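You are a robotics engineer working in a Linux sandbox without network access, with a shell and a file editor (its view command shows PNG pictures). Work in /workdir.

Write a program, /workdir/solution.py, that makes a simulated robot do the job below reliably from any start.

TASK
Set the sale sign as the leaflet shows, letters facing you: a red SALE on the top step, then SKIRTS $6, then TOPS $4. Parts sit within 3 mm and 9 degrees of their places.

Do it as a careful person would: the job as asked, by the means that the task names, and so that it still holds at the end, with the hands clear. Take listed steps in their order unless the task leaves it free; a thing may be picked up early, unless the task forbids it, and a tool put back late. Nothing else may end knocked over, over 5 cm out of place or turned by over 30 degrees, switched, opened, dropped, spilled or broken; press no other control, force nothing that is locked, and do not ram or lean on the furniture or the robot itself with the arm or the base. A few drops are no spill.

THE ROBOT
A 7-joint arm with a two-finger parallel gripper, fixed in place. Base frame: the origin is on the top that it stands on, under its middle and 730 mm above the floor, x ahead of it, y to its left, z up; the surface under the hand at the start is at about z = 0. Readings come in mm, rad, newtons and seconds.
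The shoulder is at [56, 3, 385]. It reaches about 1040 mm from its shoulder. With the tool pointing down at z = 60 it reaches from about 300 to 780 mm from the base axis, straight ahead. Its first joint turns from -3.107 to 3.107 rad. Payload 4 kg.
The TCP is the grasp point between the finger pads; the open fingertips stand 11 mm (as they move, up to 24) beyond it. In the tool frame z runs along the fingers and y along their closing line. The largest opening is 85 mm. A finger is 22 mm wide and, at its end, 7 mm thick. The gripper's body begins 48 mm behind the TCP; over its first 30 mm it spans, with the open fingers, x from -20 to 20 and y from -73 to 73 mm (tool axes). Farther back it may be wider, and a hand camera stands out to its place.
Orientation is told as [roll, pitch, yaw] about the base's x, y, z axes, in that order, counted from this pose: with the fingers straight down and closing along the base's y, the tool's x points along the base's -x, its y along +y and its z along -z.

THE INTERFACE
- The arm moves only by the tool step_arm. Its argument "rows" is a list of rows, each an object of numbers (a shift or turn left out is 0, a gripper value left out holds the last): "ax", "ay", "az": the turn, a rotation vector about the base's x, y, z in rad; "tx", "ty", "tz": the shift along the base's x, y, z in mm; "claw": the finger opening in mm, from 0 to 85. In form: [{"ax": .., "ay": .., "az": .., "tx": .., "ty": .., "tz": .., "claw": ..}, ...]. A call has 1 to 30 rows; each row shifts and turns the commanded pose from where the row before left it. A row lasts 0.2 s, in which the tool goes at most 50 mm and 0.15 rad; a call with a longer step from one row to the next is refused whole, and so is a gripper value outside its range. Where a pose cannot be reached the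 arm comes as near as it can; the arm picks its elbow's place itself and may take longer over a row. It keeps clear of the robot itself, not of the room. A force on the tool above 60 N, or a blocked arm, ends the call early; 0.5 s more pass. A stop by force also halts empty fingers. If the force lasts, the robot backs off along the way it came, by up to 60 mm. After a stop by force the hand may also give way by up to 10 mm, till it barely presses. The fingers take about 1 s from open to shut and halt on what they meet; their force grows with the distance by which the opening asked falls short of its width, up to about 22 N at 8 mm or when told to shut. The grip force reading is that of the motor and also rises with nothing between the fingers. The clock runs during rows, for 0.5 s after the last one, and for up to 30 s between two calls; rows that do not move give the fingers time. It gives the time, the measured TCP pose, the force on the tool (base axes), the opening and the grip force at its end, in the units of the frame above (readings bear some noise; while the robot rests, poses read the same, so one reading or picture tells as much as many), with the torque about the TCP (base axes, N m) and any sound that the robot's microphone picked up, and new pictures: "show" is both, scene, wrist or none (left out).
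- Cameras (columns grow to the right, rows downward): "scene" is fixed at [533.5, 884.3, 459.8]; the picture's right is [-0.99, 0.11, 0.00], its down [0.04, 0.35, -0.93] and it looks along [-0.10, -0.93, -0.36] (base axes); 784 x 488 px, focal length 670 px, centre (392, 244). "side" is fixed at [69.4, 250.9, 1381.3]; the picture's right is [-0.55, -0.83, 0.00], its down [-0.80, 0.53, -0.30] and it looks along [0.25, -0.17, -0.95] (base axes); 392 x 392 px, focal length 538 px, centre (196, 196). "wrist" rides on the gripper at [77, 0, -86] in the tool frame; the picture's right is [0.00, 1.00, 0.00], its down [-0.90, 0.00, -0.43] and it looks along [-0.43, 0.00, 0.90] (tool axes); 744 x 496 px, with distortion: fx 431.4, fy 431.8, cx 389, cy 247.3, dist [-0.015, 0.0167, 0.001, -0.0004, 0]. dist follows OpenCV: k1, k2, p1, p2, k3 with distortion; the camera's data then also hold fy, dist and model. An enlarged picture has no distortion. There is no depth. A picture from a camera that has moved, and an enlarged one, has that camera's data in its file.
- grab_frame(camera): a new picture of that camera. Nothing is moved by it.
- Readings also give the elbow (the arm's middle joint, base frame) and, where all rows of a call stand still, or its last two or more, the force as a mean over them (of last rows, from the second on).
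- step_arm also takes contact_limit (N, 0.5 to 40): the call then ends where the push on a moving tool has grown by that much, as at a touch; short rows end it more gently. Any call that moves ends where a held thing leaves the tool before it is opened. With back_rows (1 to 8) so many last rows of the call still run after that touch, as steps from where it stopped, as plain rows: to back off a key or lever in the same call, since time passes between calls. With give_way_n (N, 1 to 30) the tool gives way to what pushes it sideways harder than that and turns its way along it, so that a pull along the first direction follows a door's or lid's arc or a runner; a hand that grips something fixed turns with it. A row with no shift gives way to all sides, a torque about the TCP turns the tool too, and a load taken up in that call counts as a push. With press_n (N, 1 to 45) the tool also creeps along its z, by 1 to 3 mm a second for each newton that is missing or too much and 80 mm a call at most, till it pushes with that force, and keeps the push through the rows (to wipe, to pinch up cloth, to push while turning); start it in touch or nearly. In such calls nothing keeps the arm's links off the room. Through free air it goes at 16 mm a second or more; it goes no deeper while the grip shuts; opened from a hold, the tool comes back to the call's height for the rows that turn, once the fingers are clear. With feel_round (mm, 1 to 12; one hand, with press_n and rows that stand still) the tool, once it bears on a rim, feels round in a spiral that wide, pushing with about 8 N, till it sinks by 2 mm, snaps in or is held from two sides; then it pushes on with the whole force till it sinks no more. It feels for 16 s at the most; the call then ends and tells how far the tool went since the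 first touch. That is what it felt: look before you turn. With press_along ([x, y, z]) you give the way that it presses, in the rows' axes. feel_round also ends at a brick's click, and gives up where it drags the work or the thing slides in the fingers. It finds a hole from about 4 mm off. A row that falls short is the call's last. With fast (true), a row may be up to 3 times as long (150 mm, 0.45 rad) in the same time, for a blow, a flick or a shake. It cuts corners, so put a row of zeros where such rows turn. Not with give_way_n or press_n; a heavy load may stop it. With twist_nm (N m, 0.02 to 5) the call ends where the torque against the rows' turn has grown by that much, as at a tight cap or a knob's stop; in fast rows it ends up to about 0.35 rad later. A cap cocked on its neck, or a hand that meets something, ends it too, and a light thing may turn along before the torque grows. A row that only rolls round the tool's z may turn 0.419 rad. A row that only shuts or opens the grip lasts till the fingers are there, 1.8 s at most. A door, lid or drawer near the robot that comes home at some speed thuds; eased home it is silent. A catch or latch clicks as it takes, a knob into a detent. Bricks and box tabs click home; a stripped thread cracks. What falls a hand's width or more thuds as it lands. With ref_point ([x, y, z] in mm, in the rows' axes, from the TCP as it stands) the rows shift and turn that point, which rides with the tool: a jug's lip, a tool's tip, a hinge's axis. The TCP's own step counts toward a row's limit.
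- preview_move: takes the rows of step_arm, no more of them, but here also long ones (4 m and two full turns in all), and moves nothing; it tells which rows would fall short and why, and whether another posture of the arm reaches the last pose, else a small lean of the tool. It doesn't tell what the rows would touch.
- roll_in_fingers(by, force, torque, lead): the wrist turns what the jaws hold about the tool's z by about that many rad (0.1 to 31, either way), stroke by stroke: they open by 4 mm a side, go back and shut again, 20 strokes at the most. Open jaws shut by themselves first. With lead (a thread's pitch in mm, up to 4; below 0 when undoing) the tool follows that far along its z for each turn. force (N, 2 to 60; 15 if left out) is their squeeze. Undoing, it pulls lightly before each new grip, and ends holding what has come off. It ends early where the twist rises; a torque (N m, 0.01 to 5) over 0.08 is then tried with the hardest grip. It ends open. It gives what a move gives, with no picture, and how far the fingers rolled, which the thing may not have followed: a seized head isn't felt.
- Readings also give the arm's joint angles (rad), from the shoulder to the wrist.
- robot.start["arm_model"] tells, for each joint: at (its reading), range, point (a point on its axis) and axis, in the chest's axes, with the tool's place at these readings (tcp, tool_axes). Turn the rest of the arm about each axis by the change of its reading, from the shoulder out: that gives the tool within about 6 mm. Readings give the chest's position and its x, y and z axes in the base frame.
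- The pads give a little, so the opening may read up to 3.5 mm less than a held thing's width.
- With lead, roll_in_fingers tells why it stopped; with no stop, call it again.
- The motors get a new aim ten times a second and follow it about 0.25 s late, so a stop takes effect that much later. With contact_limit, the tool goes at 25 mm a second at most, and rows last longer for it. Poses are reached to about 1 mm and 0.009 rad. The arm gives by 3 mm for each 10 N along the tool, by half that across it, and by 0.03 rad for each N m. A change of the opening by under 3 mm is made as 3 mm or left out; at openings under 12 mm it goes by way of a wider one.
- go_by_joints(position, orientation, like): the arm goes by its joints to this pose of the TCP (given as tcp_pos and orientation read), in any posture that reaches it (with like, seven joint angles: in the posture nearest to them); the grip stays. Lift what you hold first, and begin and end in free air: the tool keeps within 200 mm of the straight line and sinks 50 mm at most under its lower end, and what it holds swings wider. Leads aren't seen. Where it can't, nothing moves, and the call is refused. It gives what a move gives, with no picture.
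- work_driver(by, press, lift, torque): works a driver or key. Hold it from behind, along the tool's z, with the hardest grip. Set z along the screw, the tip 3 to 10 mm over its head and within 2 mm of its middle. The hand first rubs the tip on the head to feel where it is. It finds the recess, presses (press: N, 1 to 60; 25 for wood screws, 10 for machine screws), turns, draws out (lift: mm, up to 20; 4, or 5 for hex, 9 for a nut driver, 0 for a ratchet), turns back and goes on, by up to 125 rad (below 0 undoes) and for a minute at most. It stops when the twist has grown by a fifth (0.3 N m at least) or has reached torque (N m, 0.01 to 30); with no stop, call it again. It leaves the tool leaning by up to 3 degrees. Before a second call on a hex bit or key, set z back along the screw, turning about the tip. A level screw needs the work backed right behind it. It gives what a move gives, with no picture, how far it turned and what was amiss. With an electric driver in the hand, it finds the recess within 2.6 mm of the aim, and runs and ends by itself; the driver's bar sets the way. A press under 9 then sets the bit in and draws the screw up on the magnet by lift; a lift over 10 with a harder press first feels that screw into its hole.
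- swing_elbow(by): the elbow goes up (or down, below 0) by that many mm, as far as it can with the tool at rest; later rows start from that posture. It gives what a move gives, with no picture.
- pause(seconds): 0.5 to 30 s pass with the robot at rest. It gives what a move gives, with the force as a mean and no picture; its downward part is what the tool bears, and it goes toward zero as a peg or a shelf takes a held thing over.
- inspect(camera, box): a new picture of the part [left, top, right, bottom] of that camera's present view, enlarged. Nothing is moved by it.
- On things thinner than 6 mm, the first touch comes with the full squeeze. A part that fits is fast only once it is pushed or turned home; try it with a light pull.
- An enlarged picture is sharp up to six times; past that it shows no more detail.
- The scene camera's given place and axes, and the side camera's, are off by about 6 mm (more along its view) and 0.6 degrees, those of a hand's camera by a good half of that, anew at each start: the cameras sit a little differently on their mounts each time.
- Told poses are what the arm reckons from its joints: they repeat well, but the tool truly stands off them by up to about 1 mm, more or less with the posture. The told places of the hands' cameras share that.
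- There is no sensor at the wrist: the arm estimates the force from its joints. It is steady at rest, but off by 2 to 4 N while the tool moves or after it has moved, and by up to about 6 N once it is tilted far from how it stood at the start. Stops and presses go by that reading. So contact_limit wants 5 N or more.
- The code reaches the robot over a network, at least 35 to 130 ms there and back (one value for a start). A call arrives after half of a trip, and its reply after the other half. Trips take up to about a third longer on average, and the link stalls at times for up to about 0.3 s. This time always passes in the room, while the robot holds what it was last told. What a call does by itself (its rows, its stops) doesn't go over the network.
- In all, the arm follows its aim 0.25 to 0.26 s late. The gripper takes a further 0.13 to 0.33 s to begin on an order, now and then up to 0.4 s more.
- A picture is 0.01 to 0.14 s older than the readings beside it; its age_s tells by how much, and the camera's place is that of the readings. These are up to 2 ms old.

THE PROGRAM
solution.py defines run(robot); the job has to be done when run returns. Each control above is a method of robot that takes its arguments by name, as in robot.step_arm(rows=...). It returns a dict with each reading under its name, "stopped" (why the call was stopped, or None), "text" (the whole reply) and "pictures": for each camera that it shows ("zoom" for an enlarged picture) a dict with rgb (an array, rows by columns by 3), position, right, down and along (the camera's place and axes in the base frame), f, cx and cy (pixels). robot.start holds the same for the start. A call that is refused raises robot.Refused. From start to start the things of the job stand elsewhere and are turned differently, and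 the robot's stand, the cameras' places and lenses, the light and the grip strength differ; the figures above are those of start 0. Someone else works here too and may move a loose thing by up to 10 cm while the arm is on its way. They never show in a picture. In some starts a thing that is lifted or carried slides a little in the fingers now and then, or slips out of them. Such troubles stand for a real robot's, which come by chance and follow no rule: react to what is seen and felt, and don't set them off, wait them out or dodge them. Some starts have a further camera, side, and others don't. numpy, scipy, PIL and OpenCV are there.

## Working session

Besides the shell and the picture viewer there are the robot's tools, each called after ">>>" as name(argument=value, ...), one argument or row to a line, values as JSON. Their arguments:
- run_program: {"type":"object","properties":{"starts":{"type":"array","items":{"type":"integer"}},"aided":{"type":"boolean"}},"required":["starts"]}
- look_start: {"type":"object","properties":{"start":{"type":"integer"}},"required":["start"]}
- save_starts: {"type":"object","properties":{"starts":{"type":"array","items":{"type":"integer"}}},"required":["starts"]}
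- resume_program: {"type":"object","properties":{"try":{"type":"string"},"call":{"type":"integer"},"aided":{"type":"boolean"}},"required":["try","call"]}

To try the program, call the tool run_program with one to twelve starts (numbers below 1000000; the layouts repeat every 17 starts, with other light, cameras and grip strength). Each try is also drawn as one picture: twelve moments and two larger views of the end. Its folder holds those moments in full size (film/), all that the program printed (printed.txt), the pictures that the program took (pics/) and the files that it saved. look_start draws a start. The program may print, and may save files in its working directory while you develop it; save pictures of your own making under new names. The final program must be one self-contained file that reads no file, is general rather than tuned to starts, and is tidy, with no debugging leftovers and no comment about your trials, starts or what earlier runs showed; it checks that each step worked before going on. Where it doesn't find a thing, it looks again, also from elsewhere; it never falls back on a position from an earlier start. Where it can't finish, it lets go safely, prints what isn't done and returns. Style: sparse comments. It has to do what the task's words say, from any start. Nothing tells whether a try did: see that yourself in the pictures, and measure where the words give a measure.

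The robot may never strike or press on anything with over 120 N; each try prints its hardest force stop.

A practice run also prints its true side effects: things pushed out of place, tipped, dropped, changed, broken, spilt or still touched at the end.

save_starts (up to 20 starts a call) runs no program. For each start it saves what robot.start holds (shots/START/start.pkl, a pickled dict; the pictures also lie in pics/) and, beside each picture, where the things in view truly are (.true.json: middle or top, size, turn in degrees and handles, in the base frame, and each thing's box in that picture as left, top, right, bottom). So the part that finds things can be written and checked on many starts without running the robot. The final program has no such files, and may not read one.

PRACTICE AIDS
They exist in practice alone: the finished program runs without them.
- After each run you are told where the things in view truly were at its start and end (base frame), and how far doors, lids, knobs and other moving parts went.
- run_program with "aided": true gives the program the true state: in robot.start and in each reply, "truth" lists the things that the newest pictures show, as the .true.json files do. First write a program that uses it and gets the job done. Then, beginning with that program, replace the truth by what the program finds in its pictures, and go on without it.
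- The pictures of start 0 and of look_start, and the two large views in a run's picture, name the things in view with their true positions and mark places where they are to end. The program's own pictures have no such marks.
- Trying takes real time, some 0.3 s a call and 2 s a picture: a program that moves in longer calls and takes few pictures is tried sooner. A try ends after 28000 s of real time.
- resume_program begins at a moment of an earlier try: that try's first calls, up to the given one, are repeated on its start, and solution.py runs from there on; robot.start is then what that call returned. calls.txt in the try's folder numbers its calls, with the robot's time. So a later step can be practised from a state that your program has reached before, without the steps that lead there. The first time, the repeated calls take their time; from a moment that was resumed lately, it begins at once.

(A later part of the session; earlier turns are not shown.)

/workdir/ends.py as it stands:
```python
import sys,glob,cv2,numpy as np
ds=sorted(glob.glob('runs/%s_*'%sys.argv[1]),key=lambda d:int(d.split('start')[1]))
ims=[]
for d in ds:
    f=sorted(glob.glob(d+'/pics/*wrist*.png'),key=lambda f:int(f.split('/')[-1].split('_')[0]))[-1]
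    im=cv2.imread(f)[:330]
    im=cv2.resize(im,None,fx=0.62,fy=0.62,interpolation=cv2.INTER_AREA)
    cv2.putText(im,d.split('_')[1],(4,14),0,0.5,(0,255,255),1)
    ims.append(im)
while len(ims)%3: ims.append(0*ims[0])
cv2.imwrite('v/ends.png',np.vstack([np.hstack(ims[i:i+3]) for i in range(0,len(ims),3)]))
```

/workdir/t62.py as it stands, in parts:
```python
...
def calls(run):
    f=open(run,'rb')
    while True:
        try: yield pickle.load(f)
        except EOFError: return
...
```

>>> run_program(
  starts=[154,155,156,157,158,159,160,161,162,163,164,165],
)

```text
start 154: the program ran to its end; ended at 694 s after 370 calls; force stops 0; side effects: none; picture: runs/043_start154/film.png
truly, at the start (base frame, mm): sign block middle [452.0, 55.0, 28.0], turned 132.0 degrees; letter tile middle [208.0, -184.0, 27.0], turned -135.0 degrees; letter tile middle [249.0, -225.0, 27.0], turned -135.0 degrees; letter tile middle [218.0, -256.0, 27.0], turned -135.0 degrees; letter tile middle [290.0, -266.0, 27.0], turned -135.0 degrees; letter tile middle [723.0, 168.0, 27.0], turned -138.0 degrees; letter tile middle [716.0, 239.0, 27.0], turned -138.0 degrees; letter tile middle [755.0, 197.0, 27.0], turned -138.0 degrees; letter tile middle [613.0, 224.0, 27.0], turned -138.0 degrees; letter tile middle [147.0, -245.0, 27.0], turned -135.0 degrees; letter tile middle [582.0, 195.0, 27.0], turned -138.0 degrees; price tile middle [279.0, -195.0, 27.0], turned -135.0 degrees; price tile middle [621.0, 152.0, 27.0], turned -138.0 degrees; letter tile middle [692.0, 138.0, 27.0], turned -138.0 degrees; letter tile middle [238.0, -154.0, 27.0], turned -135.0 degrees; letter tile middle [259.0, -297.0, 27.0], turned -135.0 degrees
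truly, at the end (base frame, mm): sign block middle [451.0, 54.0, 28.0], turned 132.0 degrees; letter tile middle [450.0, -21.0, 67.0], turned 132.0 degrees; letter tile middle [426.0, 7.0, 67.0], turned 132.0 degrees; letter tile middle [401.0, 35.0, 67.0], turned 132.0 degrees; letter tile middle [376.0, 62.0, 67.0], turned 132.0 degrees; letter tile middle [425.0, 82.0, 47.0], turned 132.0 degrees; letter tile middle [523.0, -27.0, 47.0], turned 132.0 degrees; letter tile middle [499.0, 0.0, 47.0], turned 132.0 degrees; letter tile middle [474.0, 28.0, 47.0], turned 132.0 degrees; letter tile middle [586.0, -22.0, 27.0], turned 132.0 degrees; letter tile middle [548.0, -54.0, 47.0], turned 132.0 degrees; price tile middle [415.0, 169.0, 27.0], turned 132.0 degrees; price tile middle [353.0, 163.0, 47.0], turned 132.0 degrees; letter tile middle [449.0, 55.0, 47.0], turned 132.0 degrees; letter tile middle [560.0, 6.0, 27.0], turned 132.0 degrees; letter tile middle [536.0, 34.0, 27.0], turned 132.0 degrees

start 155: the program ran to its end; ended at 507 s after 317 calls; force stops 0; side effects: none; picture: runs/043_start155/film.png
truly, at the start (base frame, mm): sign block middle [389.0, 143.0, 28.0], turned -90.0 degrees; letter tile middle [273.0, -119.0, 27.0], turned -95.0 degrees; letter tile middle [331.0, -124.0, 27.0], turned -95.0 degrees; letter tile middle [328.0, -166.0, 27.0], turned -95.0 degrees; letter tile middle [389.0, -128.0, 27.0], turned -95.0 degrees; letter tile middle [390.0, 486.0, 27.0], turned -87.0 degrees; letter tile middle [330.0, 525.0, 27.0], turned -87.0 degrees; letter tile middle [388.0, 529.0, 27.0], turned -87.0 degrees; letter tile middle [277.0, 436.0, 27.0], turned -87.0 degrees; letter tile middle [266.0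, -205.0, 27.0], turned -95.0 degrees; letter tile middle [279.0, 393.0, 27.0], turned -87.0 degrees; price tile middle [334.0, -81.0, 27.0], turned -95.0 degrees; price tile middle [337.0, 397.0, 27.0], turned -87.0 degrees; letter tile middle [393.0, 443.0, 27.0], turned -87.0 degrees; letter tile middle [277.0, -76.0, 27.0], turned -95.0 degrees; letter tile middle [385.0, -171.0, 27.0], turned -95.0 degrees
truly, at the end (base frame, mm): sign block middle [389.0, 143.0, 28.0], turned -90.0 degrees; letter tile middle [439.0, 198.0, 67.0], turned -91.0 degrees; letter tile middle [439.0, 161.0, 67.0], turned -91.0 degrees; letter tile middle [439.0, 125.0, 67.0], turned -90.0 degrees; letter tile middle [439.0, 87.0, 67.0], turned -91.0 degrees; letter tile middle [388.0, 105.0, 47.0], turned -91.0 degrees; letter tile middle [389.0, 253.0, 47.0], turned -91.0 degrees; letter tile middle [389.0, 215.0, 47.0], turned -91.0 degrees; letter tile middle [389.0, 178.0, 47.0], turned -91.0 degrees; letter tile middle [340.0, 289.0, 27.0], turned -91.0 degrees; letter tile middle [390.0, 289.0, 47.0], turned -91.0 degrees; price tile middle [338.0, 35.0, 27.0], turned -91.0 degrees; price tile middle [387.0, -2.0, 47.0], turned -91.0 degrees; letter tile middle [389.0, 142.0, 47.0], turned -91.0 degrees; letter tile middle [340.0, 253.0, 27.0], turned -91.0 degrees; letter tile middle [339.0, 215.0, 27.0], turned -91.0 degrees

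start 156: the program ran to its end; ended at 510 s after 318 calls; force stops 0; side effects: none; picture: runs/043_start156/film.png
truly, at the start (base frame, mm): sign block middle [369.0, -165.0, 28.0], turned -145.0 degrees; letter tile middle [102.0, -290.0, 27.0], turned -135.0 degrees; letter tile middle [143.0, -331.0, 27.0], turned -135.0 degrees; letter tile middle [112.0, -362.0, 27.0], turned -135.0 degrees; letter tile middle [184.0, -372.0, 27.0], turned -135.0 degrees; letter tile middle [614.0, 54.0, 27.0], turned -133.0 degrees; letter tile middle [601.0, 125.0, 27.0], turned -133.0 degrees; letter tile middle [644.0, 86.0, 27.0], turned -133.0 degrees; letter tile middle [500.0, 102.0, 27.0], turned -133.0 degrees; letter tile middle [41.0, -351.0, 27.0], turned -135.0 degrees; letter tile middle [471.0, 70.0, 27.0], turned -133.0 degrees; price tile middle [173.0, -301.0, 27.0], turned -135.0 degrees; price tile middle [513.0, 31.0, 27.0], turned -133.0 degrees; letter tile middle [585.0, 23.0, 27.0], turned -133.0 degrees; letter tile middle [132.0, -260.0, 27.0], turned -135.0 degrees; letter tile middle [153.0, -403.0, 27.0], turned -135.0 degrees
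truly, at the end (base frame, mm): sign block middle [369.0, -165.0, 28.0], turned -145.0 degrees; letter tile middle [442.0, -174.0, 67.0], turned -145.0 degrees; letter tile middle [412.0, -195.0, 67.0], turned -144.0 degrees; letter tile middle [382.0, -217.0, 67.0], turned -145.0 degrees; letter tile middle [352.0, -238.0, 67.0], turned -145.0 degrees; letter tile middle [337.0, -189.0, 47.0], turned -145.0 degrees; letter tile middle [457.0, -102.0, 47.0], turned -145.0 degrees; letter tile middle [427.0, -124.0, 47.0], turned -144.0 degrees; letter tile middle [397.0, -145.0, 47.0], turned -145.0 degrees; letter tile middle [458.0, -41.0, 27.0], turned -145.0 degrees; letter tile middle [487.0, -81.0, 47.0], turned -145.0 degrees; price tile middle [251.0, -187.0, 27.0], turned -144.0 degrees; price tile middle [249.0, -250.0, 47.0], turned -145.0 degrees; letter tile middle [367.0, -167.0, 47.0], turned -145.0 degrees; letter tile middle [428.0, -61.0, 27.0], turned -145.0 degrees; letter tile middle [398.0, -83.0, 27.0], turned -145.0 degrees

start 157: the program ran to its end; ended at 495 s after 317 calls; force stops 0; side effects: none; picture: runs/043_start157/film.png
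truly, at the start (base frame, mm): sign block middle [415.0, -82.0, 28.0], turned -131.0 degrees; letter tile middle [172.0, -219.0, 27.0], turned -135.0 degrees; letter tile middle [213.0, -260.0, 27.0], turned -135.0 degrees; letter tile middle [183.0, -291.0, 27.0], turned -135.0 degrees; letter tile middle [254.0, -301.0, 27.0], turned -135.0 degrees; letter tile middle [680.0, 123.0, 27.0], turned -141.0 degrees; letter tile middle [677.0, 195.0, 27.0], turned -141.0 degrees; letter tile middle [714.0, 150.0, 27.0], turned -141.0 degrees; letter tile middle [574.0, 186.0, 27.0], turned -141.0 degrees; letter tile middle [111.0, -280.0, 27.0], turned -135.0 degrees; letter tile middle [540.0, 158.0, 27.0], turned -141.0 degrees; price tile middle [244.0, -230.0, 27.0], turned -135.0 degrees; price tile middle [577.0, 113.0, 27.0], turned -141.0 degrees; letter tile middle [647.0, 96.0, 27.0], turned -141.0 degrees; letter tile middle [203.0, -189.0, 27.0], turned -135.0 degrees; letter tile middle [224.0, -332.0, 27.0], turned -135.0 degrees
truly, at the end (base frame, mm): sign block middle [415.0, -82.0, 28.0], turned -131.0 degrees; letter tile middle [489.0, -73.0, 67.0], turned -131.0 degrees; letter tile middle [465.0, -101.0, 67.0], turned -131.0 degrees; letter tile middle [441.0, -129.0, 67.0], turned -131.0 degrees; letter tile middle [416.0, -157.0, 67.0], turned -132.0 degrees; letter tile middle [389.0, -112.0, 47.0], turned -132.0 degrees; letter tile middle [487.0, 0.0, 47.0], turned -132.0 degrees; letter tile middle [463.0, -28.0, 47.0], turned -131.0 degrees; letter tile middle [438.0, -56.0, 47.0], turned -131.0 degrees; letter tile middle [474.0, 61.0, 27.0], turned -131.0 degrees; letter tile middle [512.0, 27.0, 47.0], turned -131.0 degrees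; price tile middle [306.0, -130.0, 27.0], turned -131.0 degrees; price tile middle [319.0, -191.0, 47.0], turned -132.0 degrees; letter tile middle [414.0, -84.0, 47.0], turned -131.0 degrees; letter tile middle [450.0, 33.0, 27.0], turned -131.0 degrees; letter tile middle [425.0, 5.0, 27.0], turned -131.0 degrees

start 158: the program ran to its end; ended at 748 s after 401 calls; force stops 0; side effects: none; picture: runs/043_start158/film.png
truly, at the start (base frame, mm): sign block middle [389.0, 158.0, 28.0], turned -89.0 degrees; letter tile middle [268.0, -133.0, 27.0], turned -86.0 degrees; letter tile middle [326.0, -129.0, 27.0], turned -86.0 degrees; letter tile middle [329.0, -172.0, 27.0], turned -86.0 degrees; letter tile middle [384.0, -125.0, 27.0], turned -86.0 degrees; letter tile middle [403.0, 468.0, 27.0], turned -90.0 degrees; letter tile middle [346.0, 512.0, 27.0], turned -90.0 degrees; letter tile middle [404.0, 511.0, 27.0], turned -90.0 degrees; letter tile middle [287.0, 426.0, 27.0], turned -90.0 degrees; letter tile middle [274.0, -219.0, 27.0], turned -86.0 degrees; letter tile middle [287.0, 383.0, 27.0], turned -90.0 degrees; price tile middle [323.0, -86.0, 27.0], turned -86.0 degrees; price tile middle [345.0, 383.0, 27.0], turned -90.0 degrees; letter tile middle [403.0, 425.0, 27.0], turned -90.0 degrees; letter tile middle [265.0, -90.0, 27.0], turned -86.0 degrees; letter tile middle [387.0, -168.0, 27.0], turned -86.0 degrees
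truly, at the end (base frame, mm): sign block middle [389.0, 158.0, 28.0], turned -89.0 degrees; letter tile middle [438.0, 214.0, 67.0], turned -88.0 degrees; letter tile middle [439.0, 177.0, 67.0], turned -88.0 degrees; letter tile middle [439.0, 140.0, 67.0], turned -88.0 degrees; letter tile middle [440.0, 103.0, 67.0], turned -88.0 degrees; letter tile middle [389.0, 118.0, 47.0], turned -88.0 degrees; letter tile middle [387.0, 266.0, 47.0], turned -88.0 degrees; letter tile middle [387.0, 229.0, 47.0], turned -88.0 degrees; letter tile middle [388.0, 192.0, 47.0], turned -88.0 degrees; letter tile middle [336.0, 302.0, 27.0], turned -88.0 degrees; letter tile middle [385.0, 304.0, 47.0], turned -88.0 degrees; price tile middle [342.0, 48.0, 27.0], turned -88.0 degrees; price tile middle [393.0, 12.0, 47.0], turned -88.0 degrees; letter tile middle [389.0, 155.0, 47.0], turned -89.0 degrees; letter tile middle [337.0, 266.0, 27.0], turned -89.0 degrees; letter tile middle [337.0, 228.0, 27.0], turned -88.0 degrees

start 159: the program ran to its end; ended at 570 s after 335 calls; force stops 0; side effects: none; picture: runs/043_start159/film.png
truly, at the start (base frame, mm): sign block middle [373.0, 160.0, 28.0], turned -93.0 degrees; letter tile middle [277.0, -134.0, 27.0], turned -90.0 degrees; letter tile middle [335.0, -134.0, 27.0], turned -90.0 degrees; letter tile middle [335.0, -177.0, 27.0], turned -90.0 degrees; letter tile middle [393.0, -134.0, 27.0], turned -90.0 degrees; letter tile middle [389.0, 467.0, 27.0], turned -93.0 degrees; letter tile middle [333.0, 512.0, 27.0], turned -93.0 degrees; letter tile middle [391.0, 510.0, 27.0], turned -93.0 degrees; letter tile middle [271.0, 429.0, 27.0], turned -93.0 degrees; letter tile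 middle [277.0, -220.0, 27.0], turned -90.0 degrees; letter tile middle [269.0, 386.0, 27.0], turned -93.0 degrees; price tile middle [335.0, -91.0, 27.0], turned -90.0 degrees; price tile middle [327.0, 383.0, 27.0], turned -93.0 degrees; letter tile middle [387.0, 424.0, 27.0], turned -93.0 degrees; letter tile middle [277.0, -91.0, 27.0], turned -90.0 degrees; letter tile middle [393.0, -177.0, 27.0], turned -90.0 degrees
truly, at the end (base frame, mm): sign block middle [373.0, 160.0, 28.0], turned -93.0 degrees; letter tile middle [426.0, 213.0, 67.0], turned -93.0 degrees; letter tile middle [424.0, 176.0, 67.0], turned -93.0 degrees; letter tile middle [422.0, 139.0, 67.0], turned -93.0 degrees; letter tile middle [420.0, 102.0, 67.0], turned -93.0 degrees; letter tile middle [371.0, 121.0, 47.0], turned -93.0 degrees; letter tile middle [379.0, 269.0, 47.0], turned -93.0 degrees; letter tile middle [377.0, 232.0, 47.0], turned -93.0 degrees; letter tile middle [375.0, 195.0, 47.0], turned -93.0 degrees; letter tile middle [330.0, 308.0, 27.0], turned -93.0 degrees; letter tile middle [380.0, 306.0, 47.0], turned -93.0 degrees; price tile middle [318.0, 54.0, 27.0], turned -93.0 degrees; price tile middle [366.0, 15.0, 47.0], turned -93.0 degrees; letter tile middle [373.0, 158.0, 47.0], turned -93.0 degrees; letter tile middle [329.0, 271.0, 27.0], turned -93.0 degrees; letter tile middle [326.0, 235.0, 27.0], turned -93.0 degrees

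start 160: the program ran to its end; ended at 547 s after 327 calls; force stops 0; side effects: none; picture: runs/043_start160/film.png
truly, at the start (base frame, mm): sign block middle [417.0, -137.0, 28.0], turned -139.0 degrees; letter tile middle [133.0, -234.0, 27.0], turned -137.0 degrees; letter tile middle [173.0, -276.0, 27.0], turned -137.0 degrees; letter tile middle [142.0, -306.0, 27.0], turned -137.0 degrees; letter tile middle [213.0, -318.0, 27.0], turned -137.0 degrees; letter tile middle [643.0, 78.0, 27.0], turned -140.0 degrees; letter tile middle [639.0, 150.0, 27.0], turned -140.0 degrees; letter tile middle [676.0, 105.0, 27.0], turned -140.0 degrees; letter tile middle [536.0, 140.0, 27.0], turned -140.0 degrees; letter tile middle [71.0, -293.0, 27.0], turned -137.0 degrees; letter tile middle [503.0, 112.0, 27.0], turned -140.0 degrees; price tile middle [205.0, -247.0, 27.0], turned -137.0 degrees; price tile middle [540.0, 68.0, 27.0], turned -140.0 degrees; letter tile middle [610.0, 50.0, 27.0], turned -140.0 degrees; letter tile middle [165.0, -204.0, 27.0], turned -137.0 degrees; letter tile middle [182.0, -348.0, 27.0], turned -137.0 degrees
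truly, at the end (base frame, mm): sign block middle [417.0, -138.0, 28.0], turned -139.0 degrees; letter tile middle [492.0, -140.0, 67.0], turned -140.0 degrees; letter tile middle [463.0, -164.0, 67.0], turned -140.0 degrees; letter tile middle [436.0, -188.0, 67.0], turned -140.0 degrees; letter tile middle [408.0, -213.0, 67.0], turned -140.0 degrees; letter tile middle [387.0, -164.0, 47.0], turned -140.0 degrees; letter tile middle [499.0, -67.0, 47.0], turned -139.0 degrees; letter tile middle [472.0, -91.0, 47.0], turned -140.0 degrees; letter tile middle [444.0, -116.0, 47.0], turned -140.0 degrees; letter tile middle [495.0, -5.0, 27.0], turned -139.0 degrees; letter tile middle [528.0, -43.0, 47.0], turned -139.0 degrees; price tile middle [301.0, -171.0, 27.0], turned -140.0 degrees; price tile middle [307.0, -233.0, 47.0], turned -140.0 degrees; letter tile middle [416.0, -139.0, 47.0], turned -139.0 degrees; letter tile middle [467.0, -29.0, 27.0], turned -139.0 degrees; letter tile middle [439.0, -53.0, 27.0], turned -139.0 degrees

start 161: the program ran to its end; ended at 528 s after 329 calls; force stops 0; side effects: none; picture: runs/043_start161/film.png
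truly, at the start (base frame, mm): sign block middle [357.0, -152.0, 28.0], turned -137.0 degrees; letter tile middle [102.0, -290.0, 27.0], turned -135.0 degrees; letter tile middle [143.0, -331.0, 27.0], turned -135.0 degrees; letter tile middle [112.0, -362.0, 27.0], turned -135.0 degrees; letter tile middle [184.0, -372.0, 27.0], turned -135.0 degrees; letter tile middle [621.0, 53.0, 27.0], turned -137.0 degrees; letter tile middle [612.0, 125.0, 27.0], turned -137.0 degrees; letter tile middle [652.0, 83.0, 27.0], turned -137.0 degrees; letter tile middle [510.0, 109.0, 27.0], turned -137.0 degrees; letter tile middle [41.0, -351.0, 27.0], turned -135.0 degrees; letter tile middle [479.0, 80.0, 27.0], turned -137.0 degrees; price tile middle [173.0, -301.0, 27.0], turned -135.0 degrees; price tile middle [518.0, 37.0, 27.0], turned -137.0 degrees; letter tile middle [589.0, 24.0, 27.0], turned -137.0 degrees; letter tile middle [132.0, -260.0, 27.0], turned -135.0 degrees; letter tile middle [153.0, -403.0, 27.0], turned -135.0 degrees
truly, at the end (base frame, mm): sign block middle [357.0, -152.0, 28.0], turned -137.0 degrees; letter tile middle [432.0, -150.0, 67.0], turned -137.0 degrees; letter tile middle [405.0, -176.0, 67.0], turned -137.0 degrees; letter tile middle [378.0, -200.0, 67.0], turned -137.0 degrees; letter tile middle [351.0, -226.0, 67.0], turned -137.0 degrees; letter tile middle [328.0, -179.0, 47.0], turned -137.0 degrees; letter tile middle [437.0, -77.0, 47.0], turned -137.0 degrees; letter tile middle [410.0, -102.0, 47.0], turned -137.0 degrees; letter tile middle [382.0, -128.0, 47.0], turned -137.0 degrees; letter tile middle [429.0, -15.0, 27.0], turned -137.0 degrees; letter tile middle [463.0, -52.0, 47.0], turned -137.0 degrees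; price tile middle [243.0, -190.0, 27.0], turned -137.0 degrees; price tile middle [250.0, -252.0, 47.0], turned -137.0 degrees; letter tile middle [355.0, -153.0, 47.0], turned -137.0 degrees; letter tile middle [402.0, -41.0, 27.0], turned -137.0 degrees; letter tile middle [374.0, -66.0, 27.0], turned -137.0 degrees

start 162: the program ran to its end; ended at 566 s after 329 calls; force stops 0; side effects: none; picture: runs/043_start162/film.png
truly, at the start (base frame, mm): sign block middle [395.0, 158.0, 28.0], turned -94.0 degrees; letter tile middle [255.0, -133.0, 27.0], turned -89.0 degrees; letter tile middle [313.0, -132.0, 27.0], turned -89.0 degrees; letter tile middle [314.0, -175.0, 27.0], turned -89.0 degrees; letter tile middle [371.0, -131.0, 27.0], turned -89.0 degrees; letter tile middle [388.0, 476.0, 27.0], turned -90.0 degrees; letter tile middle [330.0, 518.0, 27.0], turned -90.0 degrees; letter tile middle [388.0, 519.0, 27.0], turned -90.0 degrees; letter tile middle [272.0, 432.0, 27.0], turned -90.0 degrees; letter tile middle [256.0, -219.0, 27.0], turned -89.0 degrees; letter tile middle [272.0, 389.0, 27.0], turned -90.0 degrees; price tile middle [312.0, -89.0, 27.0], turned -89.0 degrees; price tile middle [330.0, 389.0, 27.0], turned -90.0 degrees; letter tile middle [388.0, 433.0, 27.0], turned -90.0 degrees; letter tile middle [254.0, -90.0, 27.0], turned -89.0 degrees; letter tile middle [372.0, -174.0, 27.0], turned -89.0 degrees
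truly, at the end (base frame, mm): sign block middle [395.0, 158.0, 28.0], turned -94.0 degrees; letter tile middle [448.0, 210.0, 67.0], turned -94.0 degrees; letter tile middle [446.0, 173.0, 67.0], turned -94.0 degrees; letter tile middle [443.0, 136.0, 67.0], turned -94.0 degrees; letter tile middle [440.0, 99.0, 67.0], turned -94.0 degrees; letter tile middle [392.0, 119.0, 47.0], turned -94.0 degrees; letter tile middle [402.0, 268.0, 47.0], turned -94.0 degrees; letter tile middle [399.0, 230.0, 47.0], turned -94.0 degrees; letter tile middle [398.0, 194.0, 47.0], turned -94.0 degrees; letter tile middle [356.0, 307.0, 27.0], turned -94.0 degrees; letter tile middle [405.0, 304.0, 47.0], turned -94.0 degrees; price tile middle [337.0, 53.0, 27.0], turned -94.0 degrees; price tile middle [384.0, 13.0, 47.0], turned -94.0 degrees; letter tile middle [395.0, 156.0, 47.0], turned -94.0 degrees; letter tile middle [352.0, 270.0, 27.0], turned -94.0 degrees; letter tile middle [350.0, 233.0, 27.0], turned -94.0 degrees

start 163: the program ran to its end; ended at 649 s after 364 calls; force stops 0; side effects: none; picture: runs/043_start163/film.png
truly, at the start (base frame, mm): sign block middle [435.0, -12.0, 28.0], turned -147.0 degrees; letter tile middle [172.0, -149.0, 27.0], turned -135.0 degrees; letter tile middle [213.0, -190.0, 27.0], turned -135.0 degrees; letter tile middle [183.0, -220.0, 27.0], turned -135.0 degrees; letter tile middle [254.0, -231.0, 27.0], turned -135.0 degrees; letter tile middle [685.0, 198.0, 27.0], turned -140.0 degrees; letter tile middle [680.0, 270.0, 27.0], turned -140.0 degrees; letter tile middle [718.0, 226.0, 27.0], turned -140.0 degrees; letter tile middle [577.0, 259.0, 27.0], turned -140.0 degrees; letter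 tile middle [111.0, -210.0, 27.0], turned -135.0 degrees; letter tile middle [544.0, 232.0, 27.0], turned -140.0 degrees; price tile middle [244.0, -159.0, 27.0], turned -135.0 degrees; price tile middle [582.0, 187.0, 27.0], turned -140.0 degrees; letter tile middle [652.0, 171.0, 27.0], turned -140.0 degrees; letter tile middle [203.0, -118.0, 27.0], turned -135.0 degrees; letter tile middle [224.0, -261.0, 27.0], turned -135.0 degrees
truly, at the end (base frame, mm): sign block middle [435.0, -12.0, 28.0], turned -147.0 degrees; letter tile middle [509.0, -23.0, 67.0], turned -146.0 degrees; letter tile middle [478.0, -43.0, 67.0], turned -147.0 degrees; letter tile middle [446.0, -63.0, 67.0], turned -146.0 degrees; letter tile middle [416.0, -85.0, 67.0], turned -146.0 degrees; letter tile middle [402.0, -33.0, 47.0], turned -147.0 degrees; letter tile middle [526.0, 48.0, 47.0], turned -147.0 degrees; letter tile middle [495.0, 28.0, 47.0], turned -147.0 degrees; letter tile middle [464.0, 7.0, 47.0], turned -147.0 degrees; letter tile middle [529.0, 110.0, 27.0], turned -147.0 degrees; letter tile middle [556.0, 68.0, 47.0], turned -147.0 degrees; price tile middle [316.0, -29.0, 27.0], turned -147.0 degrees; price tile middle [313.0, -92.0, 47.0], turned -146.0 degrees; letter tile middle [433.0, -13.0, 47.0], turned -147.0 degrees; letter tile middle [499.0, 90.0, 27.0], turned -147.0 degrees; letter tile middle [467.0, 69.0, 27.0], turned -147.0 degrees

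start 164: the program ran to its end; ended at 544 s after 322 calls; force stops 0; side effects: none; picture: runs/043_start164/film.png
truly, at the start (base frame, mm): sign block middle [431.0, -67.0, 28.0], turned -133.0 degrees; letter tile middle [158.0, -202.0, 27.0], turned -137.0 degrees; letter tile middle [197.0, -244.0, 27.0], turned -137.0 degrees; letter tile middle [166.0, -273.0, 27.0], turned -137.0 degrees; letter tile middle [237.0, -287.0, 27.0], turned -137.0 degrees; letter tile middle [682.0, 132.0, 27.0], turned -137.0 degrees; letter tile middle [673.0, 204.0, 27.0], turned -137.0 degrees; letter tile middle [713.0, 161.0, 27.0], turned -137.0 degrees; letter tile middle [571.0, 187.0, 27.0], turned -137.0 degrees; letter tile middle [95.0, -260.0, 27.0], turned -137.0 degrees; letter tile middle [540.0, 157.0, 27.0], turned -137.0 degrees; price tile middle [229.0, -215.0, 27.0], turned -137.0 degrees; price tile middle [580.0, 115.0, 27.0], turned -137.0 degrees; letter tile middle [651.0, 102.0, 27.0], turned -137.0 degrees; letter tile middle [190.0, -172.0, 27.0], turned -137.0 degrees; letter tile middle [205.0, -316.0, 27.0], turned -137.0 degrees
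truly, at the end (base frame, mm): sign block middle [431.0, -67.0, 28.0], turned -133.0 degrees; letter tile middle [505.0, -61.0, 67.0], turned -133.0 degrees; letter tile middle [481.0, -88.0, 67.0], turned -133.0 degrees; letter tile middle [455.0, -115.0, 67.0], turned -133.0 degrees; letter tile middle [430.0, -142.0, 67.0], turned -133.0 degrees; letter tile middle [404.0, -95.0, 47.0], turned -133.0 degrees; letter tile middle [506.0, 12.0, 47.0], turned -133.0 degrees; letter tile middle [481.0, -15.0, 47.0], turned -133.0 degrees; letter tile middle [455.0, -41.0, 47.0], turned -133.0 degrees; letter tile middle [495.0, 73.0, 27.0], turned -133.0 degrees; letter tile middle [531.0, 39.0, 47.0], turned -133.0 degrees; price tile middle [320.0, -112.0, 27.0], turned -133.0 degrees; price tile middle [331.0, -173.0, 47.0], turned -133.0 degrees; letter tile middle [430.0, -69.0, 47.0], turned -133.0 degrees; letter tile middle [470.0, 47.0, 27.0], turned -133.0 degrees; letter tile middle [445.0, 21.0, 27.0], turned -133.0 degrees

start 165: the program ran to its end; ended at 670 s after 371 calls; force stops 0; side effects: none; picture: runs/043_start165/film.png
truly, at the start (base frame, mm): sign block middle [375.0, 146.0, 28.0], turned -80.0 degrees; letter tile middle [277.0, -134.0, 27.0], turned -90.0 degrees; letter tile middle [335.0, -134.0, 27.0], turned -90.0 degrees; letter tile middle [335.0, -177.0, 27.0], turned -90.0 degrees; letter tile middle [393.0, -134.0, 27.0], turned -90.0 degrees; letter tile middle [401.0, 461.0, 27.0], turned -94.0 degrees; letter tile middle [345.0, 508.0, 27.0], turned -94.0 degrees; letter tile middle [403.0, 504.0, 27.0], turned -94.0 degrees; letter tile middle [282.0, 425.0, 27.0], turned -94.0 degrees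; letter tile middle [277.0, -220.0, 27.0], turned -90.0 degrees; letter tile middle [279.0, 383.0, 27.0], turned -94.0 degrees; price tile middle [335.0, -91.0, 27.0], turned -90.0 degrees; price tile middle [337.0, 379.0, 27.0], turned -94.0 degrees; letter tile middle [398.0, 418.0, 27.0], turned -94.0 degrees; letter tile middle [277.0, -91.0, 27.0], turned -90.0 degrees; letter tile middle [393.0, -177.0, 27.0], turned -90.0 degrees
truly, at the end (base frame, mm): sign block middle [374.0, 146.0, 28.0], turned -81.0 degrees; letter tile middle [415.0, 208.0, 67.0], turned -81.0 degrees; letter tile middle [421.0, 171.0, 67.0], turned -81.0 degrees; letter tile middle [426.0, 135.0, 67.0], turned -81.0 degrees; letter tile middle [433.0, 99.0, 67.0], turned -81.0 degrees; letter tile middle [381.0, 107.0, 47.0], turned -81.0 degrees; letter tile middle [356.0, 253.0, 47.0], turned -81.0 degrees; letter tile middle [363.0, 216.0, 47.0], turned -81.0 degrees; letter tile middle [369.0, 180.0, 47.0], turned -81.0 degrees; letter tile middle [302.0, 281.0, 27.0], turned -81.0 degrees; letter tile middle [351.0, 289.0, 47.0], turned -81.0 degrees; price tile middle [342.0, 29.0, 27.0], turned -81.0 degrees; price tile middle [398.0, 1.0, 47.0], turned -81.0 degrees; letter tile middle [375.0, 143.0, 47.0], turned -81.0 degrees; letter tile middle [308.0, 245.0, 27.0], turned -81.0 degrees; letter tile middle [313.0, 208.0, 27.0], turned -81.0 degrees
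```

```bash
cd /workdir && python ends.py 043 && ls runs 2>/dev/null | tail -15; ls | head -100; cmp solution.py fallback_4.py && echo same
```

```text
041_start153
042_start120
042_start147
043_start154
043_start155
043_start156
043_start157
043_start158
043_start159
043_start160
043_start161
043_start162
043_start163
043_start164
043_start165
base_x.py
build.sh
dev.py
drop.sh
drops.pkl
dump.py
ed.py
ends.py
fake.py
fallback_1.py
fallback_2.py
fallback_3.py
fallback_4.py
final.py
found.pkl
kin.py
lib.py
mkres.py
pics
rep65.py
rp.py
runs
shots
sm.sh
sm2.sh
solution.py
src
src_before_stray
src_v1
src_v2
src_v3
src_v4
start0
t10.py
t11.py
t12.py
t13.py
t14.py
t15.py
t16.py
t17.py
t18.py
t19.py
t2.py
t20.py
t21.py
t22.py
t23.py
t24.py
t25.py
t26.py
t27.py
t28.py
t29.py
t3.py
t30.py
t31.py
t32.py
t33.py
t34.py
t35.py
t36.py
t37.py
t38.py
t39.py
t4.py
t40.py
t41.py
t42.py
t43.py
t44.py
t45.py
t46.py
t47.py
t48.py
t49.py
t5.py
t50.py
t51.py
t52.py
t53.py
t54.py
t55.py
t56.py
t57.py
t58.py
t59.py
t6.py
t60.py
t61.py
t62.py
t63.py
t64.py
t65.py
t66.py
t67.py
t68.py
t69.py
t7.py
t70.py
same
```

View /workdir/v/ends.png

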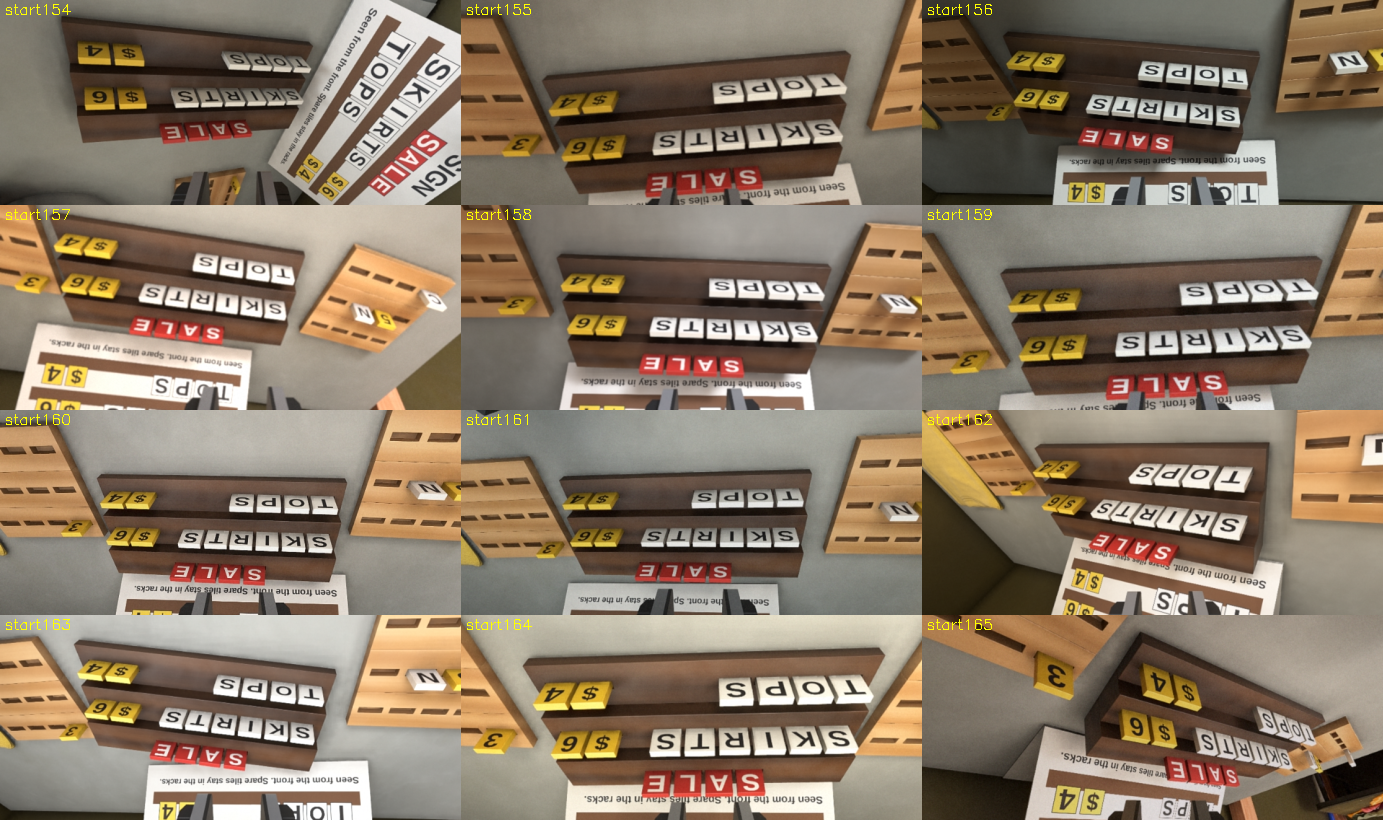

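```bash
cd /workdir && cat ends.py && head -20 runs/043_start158/calls.txt && ls runs/043_start158
```

```text
import sys,glob,cv2,numpy as np
ds=sorted(glob.glob('runs/%s_*'%sys.argv[1]),key=lambda d:int(d.split('start')[1]))
ims=[]
for d in ds:
    f=sorted(glob.glob(d+'/pics/*wrist*.png'),key=lambda f:int(f.split('/')[-1].split('_')[0]))[-1]
    im=cv2.imread(f)[:330]
    im=cv2.resize(im,None,fx=0.62,fy=0.62,interpolation=cv2.INTER_AREA)
    cv2.putText(im,d.split('_')[1],(4,14),0,0.5,(0,255,255),1)
    ims.append(im)
while len(ims)%3: ims.append(0*ims[0])
cv2.imwrite('v/ends.png',np.vstack([np.hstack(ims[i:i+3]) for i in range(0,len(ims),3)]))
1 4.0 s step_arm
2 4.1 s grab_frame
3 6.4 s step_arm
4 8.8 s go_by_joints
5 12.4 s go_by_joints
6 16.1 s go_by_joints
7 18.8 s go_by_joints
8 21.3 s go_by_joints
9 21.5 s grab_frame
10 27.7 s go_by_joints
11 31.4 s go_by_joints
12 35.3 s go_by_joints
13 39.1 s go_by_joints
14 42.3 s go_by_joints
15 45.5 s go_by_joints
16 45.6 s grab_frame
17 51.3 s go_by_joints
18 54.9 s go_by_joints
19 58.7 s go_by_joints
20 62.7 s go_by_joints
calls.txt
film
film.png
pics
printed.txt
solution.py
```

```bash
cd /workdir && cat > pat.py <<'E'
import sys,glob
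m={'step_arm':'s','grab_frame':'F','go_by_joints':'j','preview_move':'p','inspect':'I','pause':'w','swing_elbow':'e'}
for d in sorted(glob.glob('runs/%s_*'%sys.argv[1]),key=lambda d:int(d.split('start')[1])):
    L=[l.split() for l in open(d+'/calls.txt')]
    s=''.join(m.get(l[3],'?') for l in L)
    print(d,len(L),L[-1][1]); print('  ',s)
E
python pat.py 043; for d in runs/043_*; do echo $d; cat $d/printed.txt; done
```

```text
runs/043_start154 370 694.1
   sFsjFjjjFjjjjjFjjpFsssFssjjpFssssjjpFsssFssjjpFssssjjpFsssFssjjpFssssjjpFsssFssjjpFssssjpFsssFssjpFssssjjpFsssFssjjFjFjFjjFjFjjFjFjjFjjpssssFssjpFssssjjpFsssFssjjpFssssjpFsssFssjpFssssjpFsssFssjpFssssjjpFsssFssjjpFssssjpFsssFssjjpFssssjpFsssFssjjjjpFssssjjjpFsssFssjjjpFssssjjjpFsssFssjjpFssssjjpFsssFssjjpFssssjjjpFsssFssjjjpFssssjjpFsssFssjjpFssssjjpFsssFssjjpFssssjjF
runs/043_start155 317 507.0
   sFsjFjjjFjjjFjjpFsssFssjjpFssssjpFsssFssjjpFssssjjpFsssFssjpFssssjpFsssFssjpFssssjjpFsssFssjjpFssssjpFsssFssjpFssssjpFsssFssjpFssssjpFsssFssjjpFssssjpFsssFssjpFssssjpFsssFssjpFssssjpFsssFssjjpFssssjpFsssFssjpFssssjpFsssFssjjpFssssjjpFsssFssjjpFssssjpFsssFssjjpFssssjpFsssFssjjpFssssjpFsssFssjpFssssjpFsssFssjpFssssjjF
runs/043_start156 318 509.5
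   sFsjjFjjjjFjjjFjjpFsssFssjjpFssssjjpFsssFssjjpFssssjjpFsssFssjpFssssjpFsssFssjpFssssjpFsssFssjpFssssjpFsssFssjpFssssjpFsssFssjpFssssjpFsssFssjpFssssjpFsssFssjpFssssjpFsssFssjpFssssjpFsssFssjpFssssjpFsssFssjpFssssjpFsssFssjjpFssssjjpFsssFssjjpFssssjpFsssFssjjpFssssjjpFsssFssjjpFssssjjpFsssFssjpFssssjpFsssFssjpFssssjjF
runs/043_start157 317 495.3
   sFsjFjjFjjFjjjpFsssFssjjpFssssjjpFsssFssjpFssssjjpFsssFssjjpFssssjjpFsssFssjjpFssssjpFsssFssjpFssssjpFsssFssjpFssssjpFsssFssjjpFssssjpFsssFssjpFssssjpFsssFssjpFssssjpFsssFssjpFssssjpFsssFssjjpFssssjpFsssFssjpFssssjpFsssFssjjpFssssjjpFsssFssjjpFssssjpFsssFssjpFssssjpFsssFssjjpFssssjpFsssFssjpFssssjjpFsssFssjpFssssjjF
runs/043_start158 401 747.6
   sFsjjjjjFjjjjjjFjjjjjFjjjpFsssFssjjpFssssjpFsssFssjjpFssssjjpFsssFssjjpFssssjjpFsssFssjpFssssjjpFsssFssjjpFssssjpFsssFssjpFssssjpFsssFssjpFssssjpFsssFssjpFssssjpFsssFssjpFssssssjpFsssFssjpFssssssjpFsssFssjjpFssssjpFsssFssjpFssssjpFsssFssjjpFssssjjpFsssFssjjpFssssjpFsssFssjjpFssssjjpFsssFssjjpFssssjpFsssFssjpFssjFjjFjFjjFjjjjFjFjFjjFjFjjjpssssssjjpsssssjFjFjFjjFjpssssFssjjpFssssjpFsssFssjpFssssjjFjF
runs/043_start159 335 570.4
   sFsjjjjFjjjjFjjjjFjjpFsssFssjjpFssssjjpFsssFssjjpFssssjjpFsssFssjjpFssssjjpFsssFssjpFssssjjpFsssFssjjpFssssjpFsssFssjpFssssjpFsssFssjpFssssjjpFsssFssjjpFssssjpFsssFssjpFssssjpFsssFssjpFssssjpFsssFssjjpFssssjpFsssFssjpFssssjpFsssFssjjpFssssjjpFsssFssjjpFssssjpFsssFssjjpFssssssjjpFsssFssjjpFssssjpFsssFssjpFssssjjpFsssFssjjjjpFssssjjjjF
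runs/043_start160 327 546.5
   sFsjjFjjjjFjjjjjFjjpFsssFssjjpFssssjjpFsssFssjjpFssssssjjpFsssFssjjpFssssjjpFsssFssjpFssssjpFsssFssjpFssssjpFsssFssjpFssssjpFsssFssjpFssssjpFsssFssjpFssssjpFsssFssjpFssssssssjpFsssFssjpFssssjpFsssFssjpFssssjpFsssFssjpFssssjpFsssFssjjpFssssjjpFsssFssjjpFssssjpFsssFssjjpFssssjjpFsssFssjjpFssssjpFsssFssjpFssssjpFsssFssjpFssssjjF
runs/043_start161 329 527.9
   sFsjjjjjFjjjjjFjjjFjjpFsssFssjjpFssssjjpFsssFssjjpFssssjjpFsssFssjpFssssjpFsssFssjpFssssjpFsssFssjpFssssjpFsssFssjpFssssjpFsssFssjpFssssjpFsssFssjpFssssjpFsssFssjpFssssjpFsssFssjpFssssjpFsssFssjjpFssssjpFsssFssjpFssssssssssjpFsssFssjjpFssssjjpFsssFssjjpFssssjpFsssFssjjpFssssjjpFsssFssjjpFssssjjpFsssFssjpFssssjpFsssFssjpFssssjjF
runs/043_start162 329 566.2
   sFsjjFjjjjjjFjjjjjFjjpFsssFssjjpFssssjjpFsssFssjjpFssssjjpFsssFssjpFssssjpFsssFssjpFssssjjpFsssFssjjpFssssjpFsssFssjpFssssjpFsssFssjpFssssjpFsssFssjpFssssjpFsssFssjpFssssjpFsssFssjpFssssjpFsssFssjjpFssssjpFsssFssjpFssssjpFsssFssjjpFssssjjpFsssFssjjpFssssjpFsssFssjjpFssssjjpFsssFssjjpFssssjpFsssFssjpFssssjpFsssFssjpFssssjjFjjjjF
runs/043_start163 364 649.4
   sFsjFjjjjFjFjjpjjpjpjjpFsssFssjjpFssssjjpFsssFssjjpFssssjpFsssFssjjpFssssjjpFsssFssjjpFssssjpFsssFssjpFssssjpFsssFssjjpFssssjjpFsssFssjjpFssssjpFsssFssjpFssssjpFsssFssjpFssssjpFsssFssjpFssssjpFsssFssjpFssssjpFsssFssjpFssssjjpFsssFssjjpFssssjjjjpFsssFssjjpFssssssssssjjpFsssFssjjpFssssjjpFsssFssjjpFssssjjjpFsssFssjpFssssjjpFsssFssjjpFssssjjpFsssFssjjpFssssssssssjF
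runs/043_start164 322 543.6
   sFsjjFjjjjjFjjjjjjjFjjjpFsssFssjjpFssssjpFsssFssjjpFssssjpFsssFssjjpFssssjpFsssFssjjpFssssjpFsssFssjpFssssjpFsssFssjpFssssjpFsssFssjjpFssssjpFsssFssjpFssssjpFsssFssjpFssssjpFsssFssjpFssssjpFsssFssjpFssssjpFsssFssjpFssssjpFsssFssjjpFssssjjpFsssFssjjpFssssjpFsssFssjpFssssjpFsssFssjpFssssjpFsssFssjpFssssjjpFsssFssjpFssssjjF
runs/043_start165 371 670.4
   sFsjFjjjjjFjjjjFjjpFsssFssjjpFssssjjpFsssFssjjpFssssjjpFsssFssjjpFssssjjpFsssFssjpFssssjjpFsssFssjjpFssssjpFsssFssjpFssssjpFsssFssjpFssssjjpFsssFssjjpFssssjpFsssFssjpFssssjpFsssFssjpFssssjjpFsssFssjjpFssssjpFsssFssjpFssssjpFsssFssjpFssssjpFsssFssjjFjjFjFjjjjFjjjjFjjjjFjjjFjjFjjFjjpssssFssjjpFssssjjpFsssFssjjpFssssjjpFsssFssjjpFssssjpFsssFssjpFssssjpFsssFssjpFssssjjjjjF
runs/043_start154
runs/043_start155
runs/043_start156
runs/043_start157
runs/043_start158
runs/043_start159
runs/043_start160
runs/043_start161
runs/043_start162
runs/043_start163
runs/043_start164
runs/043_start165
```

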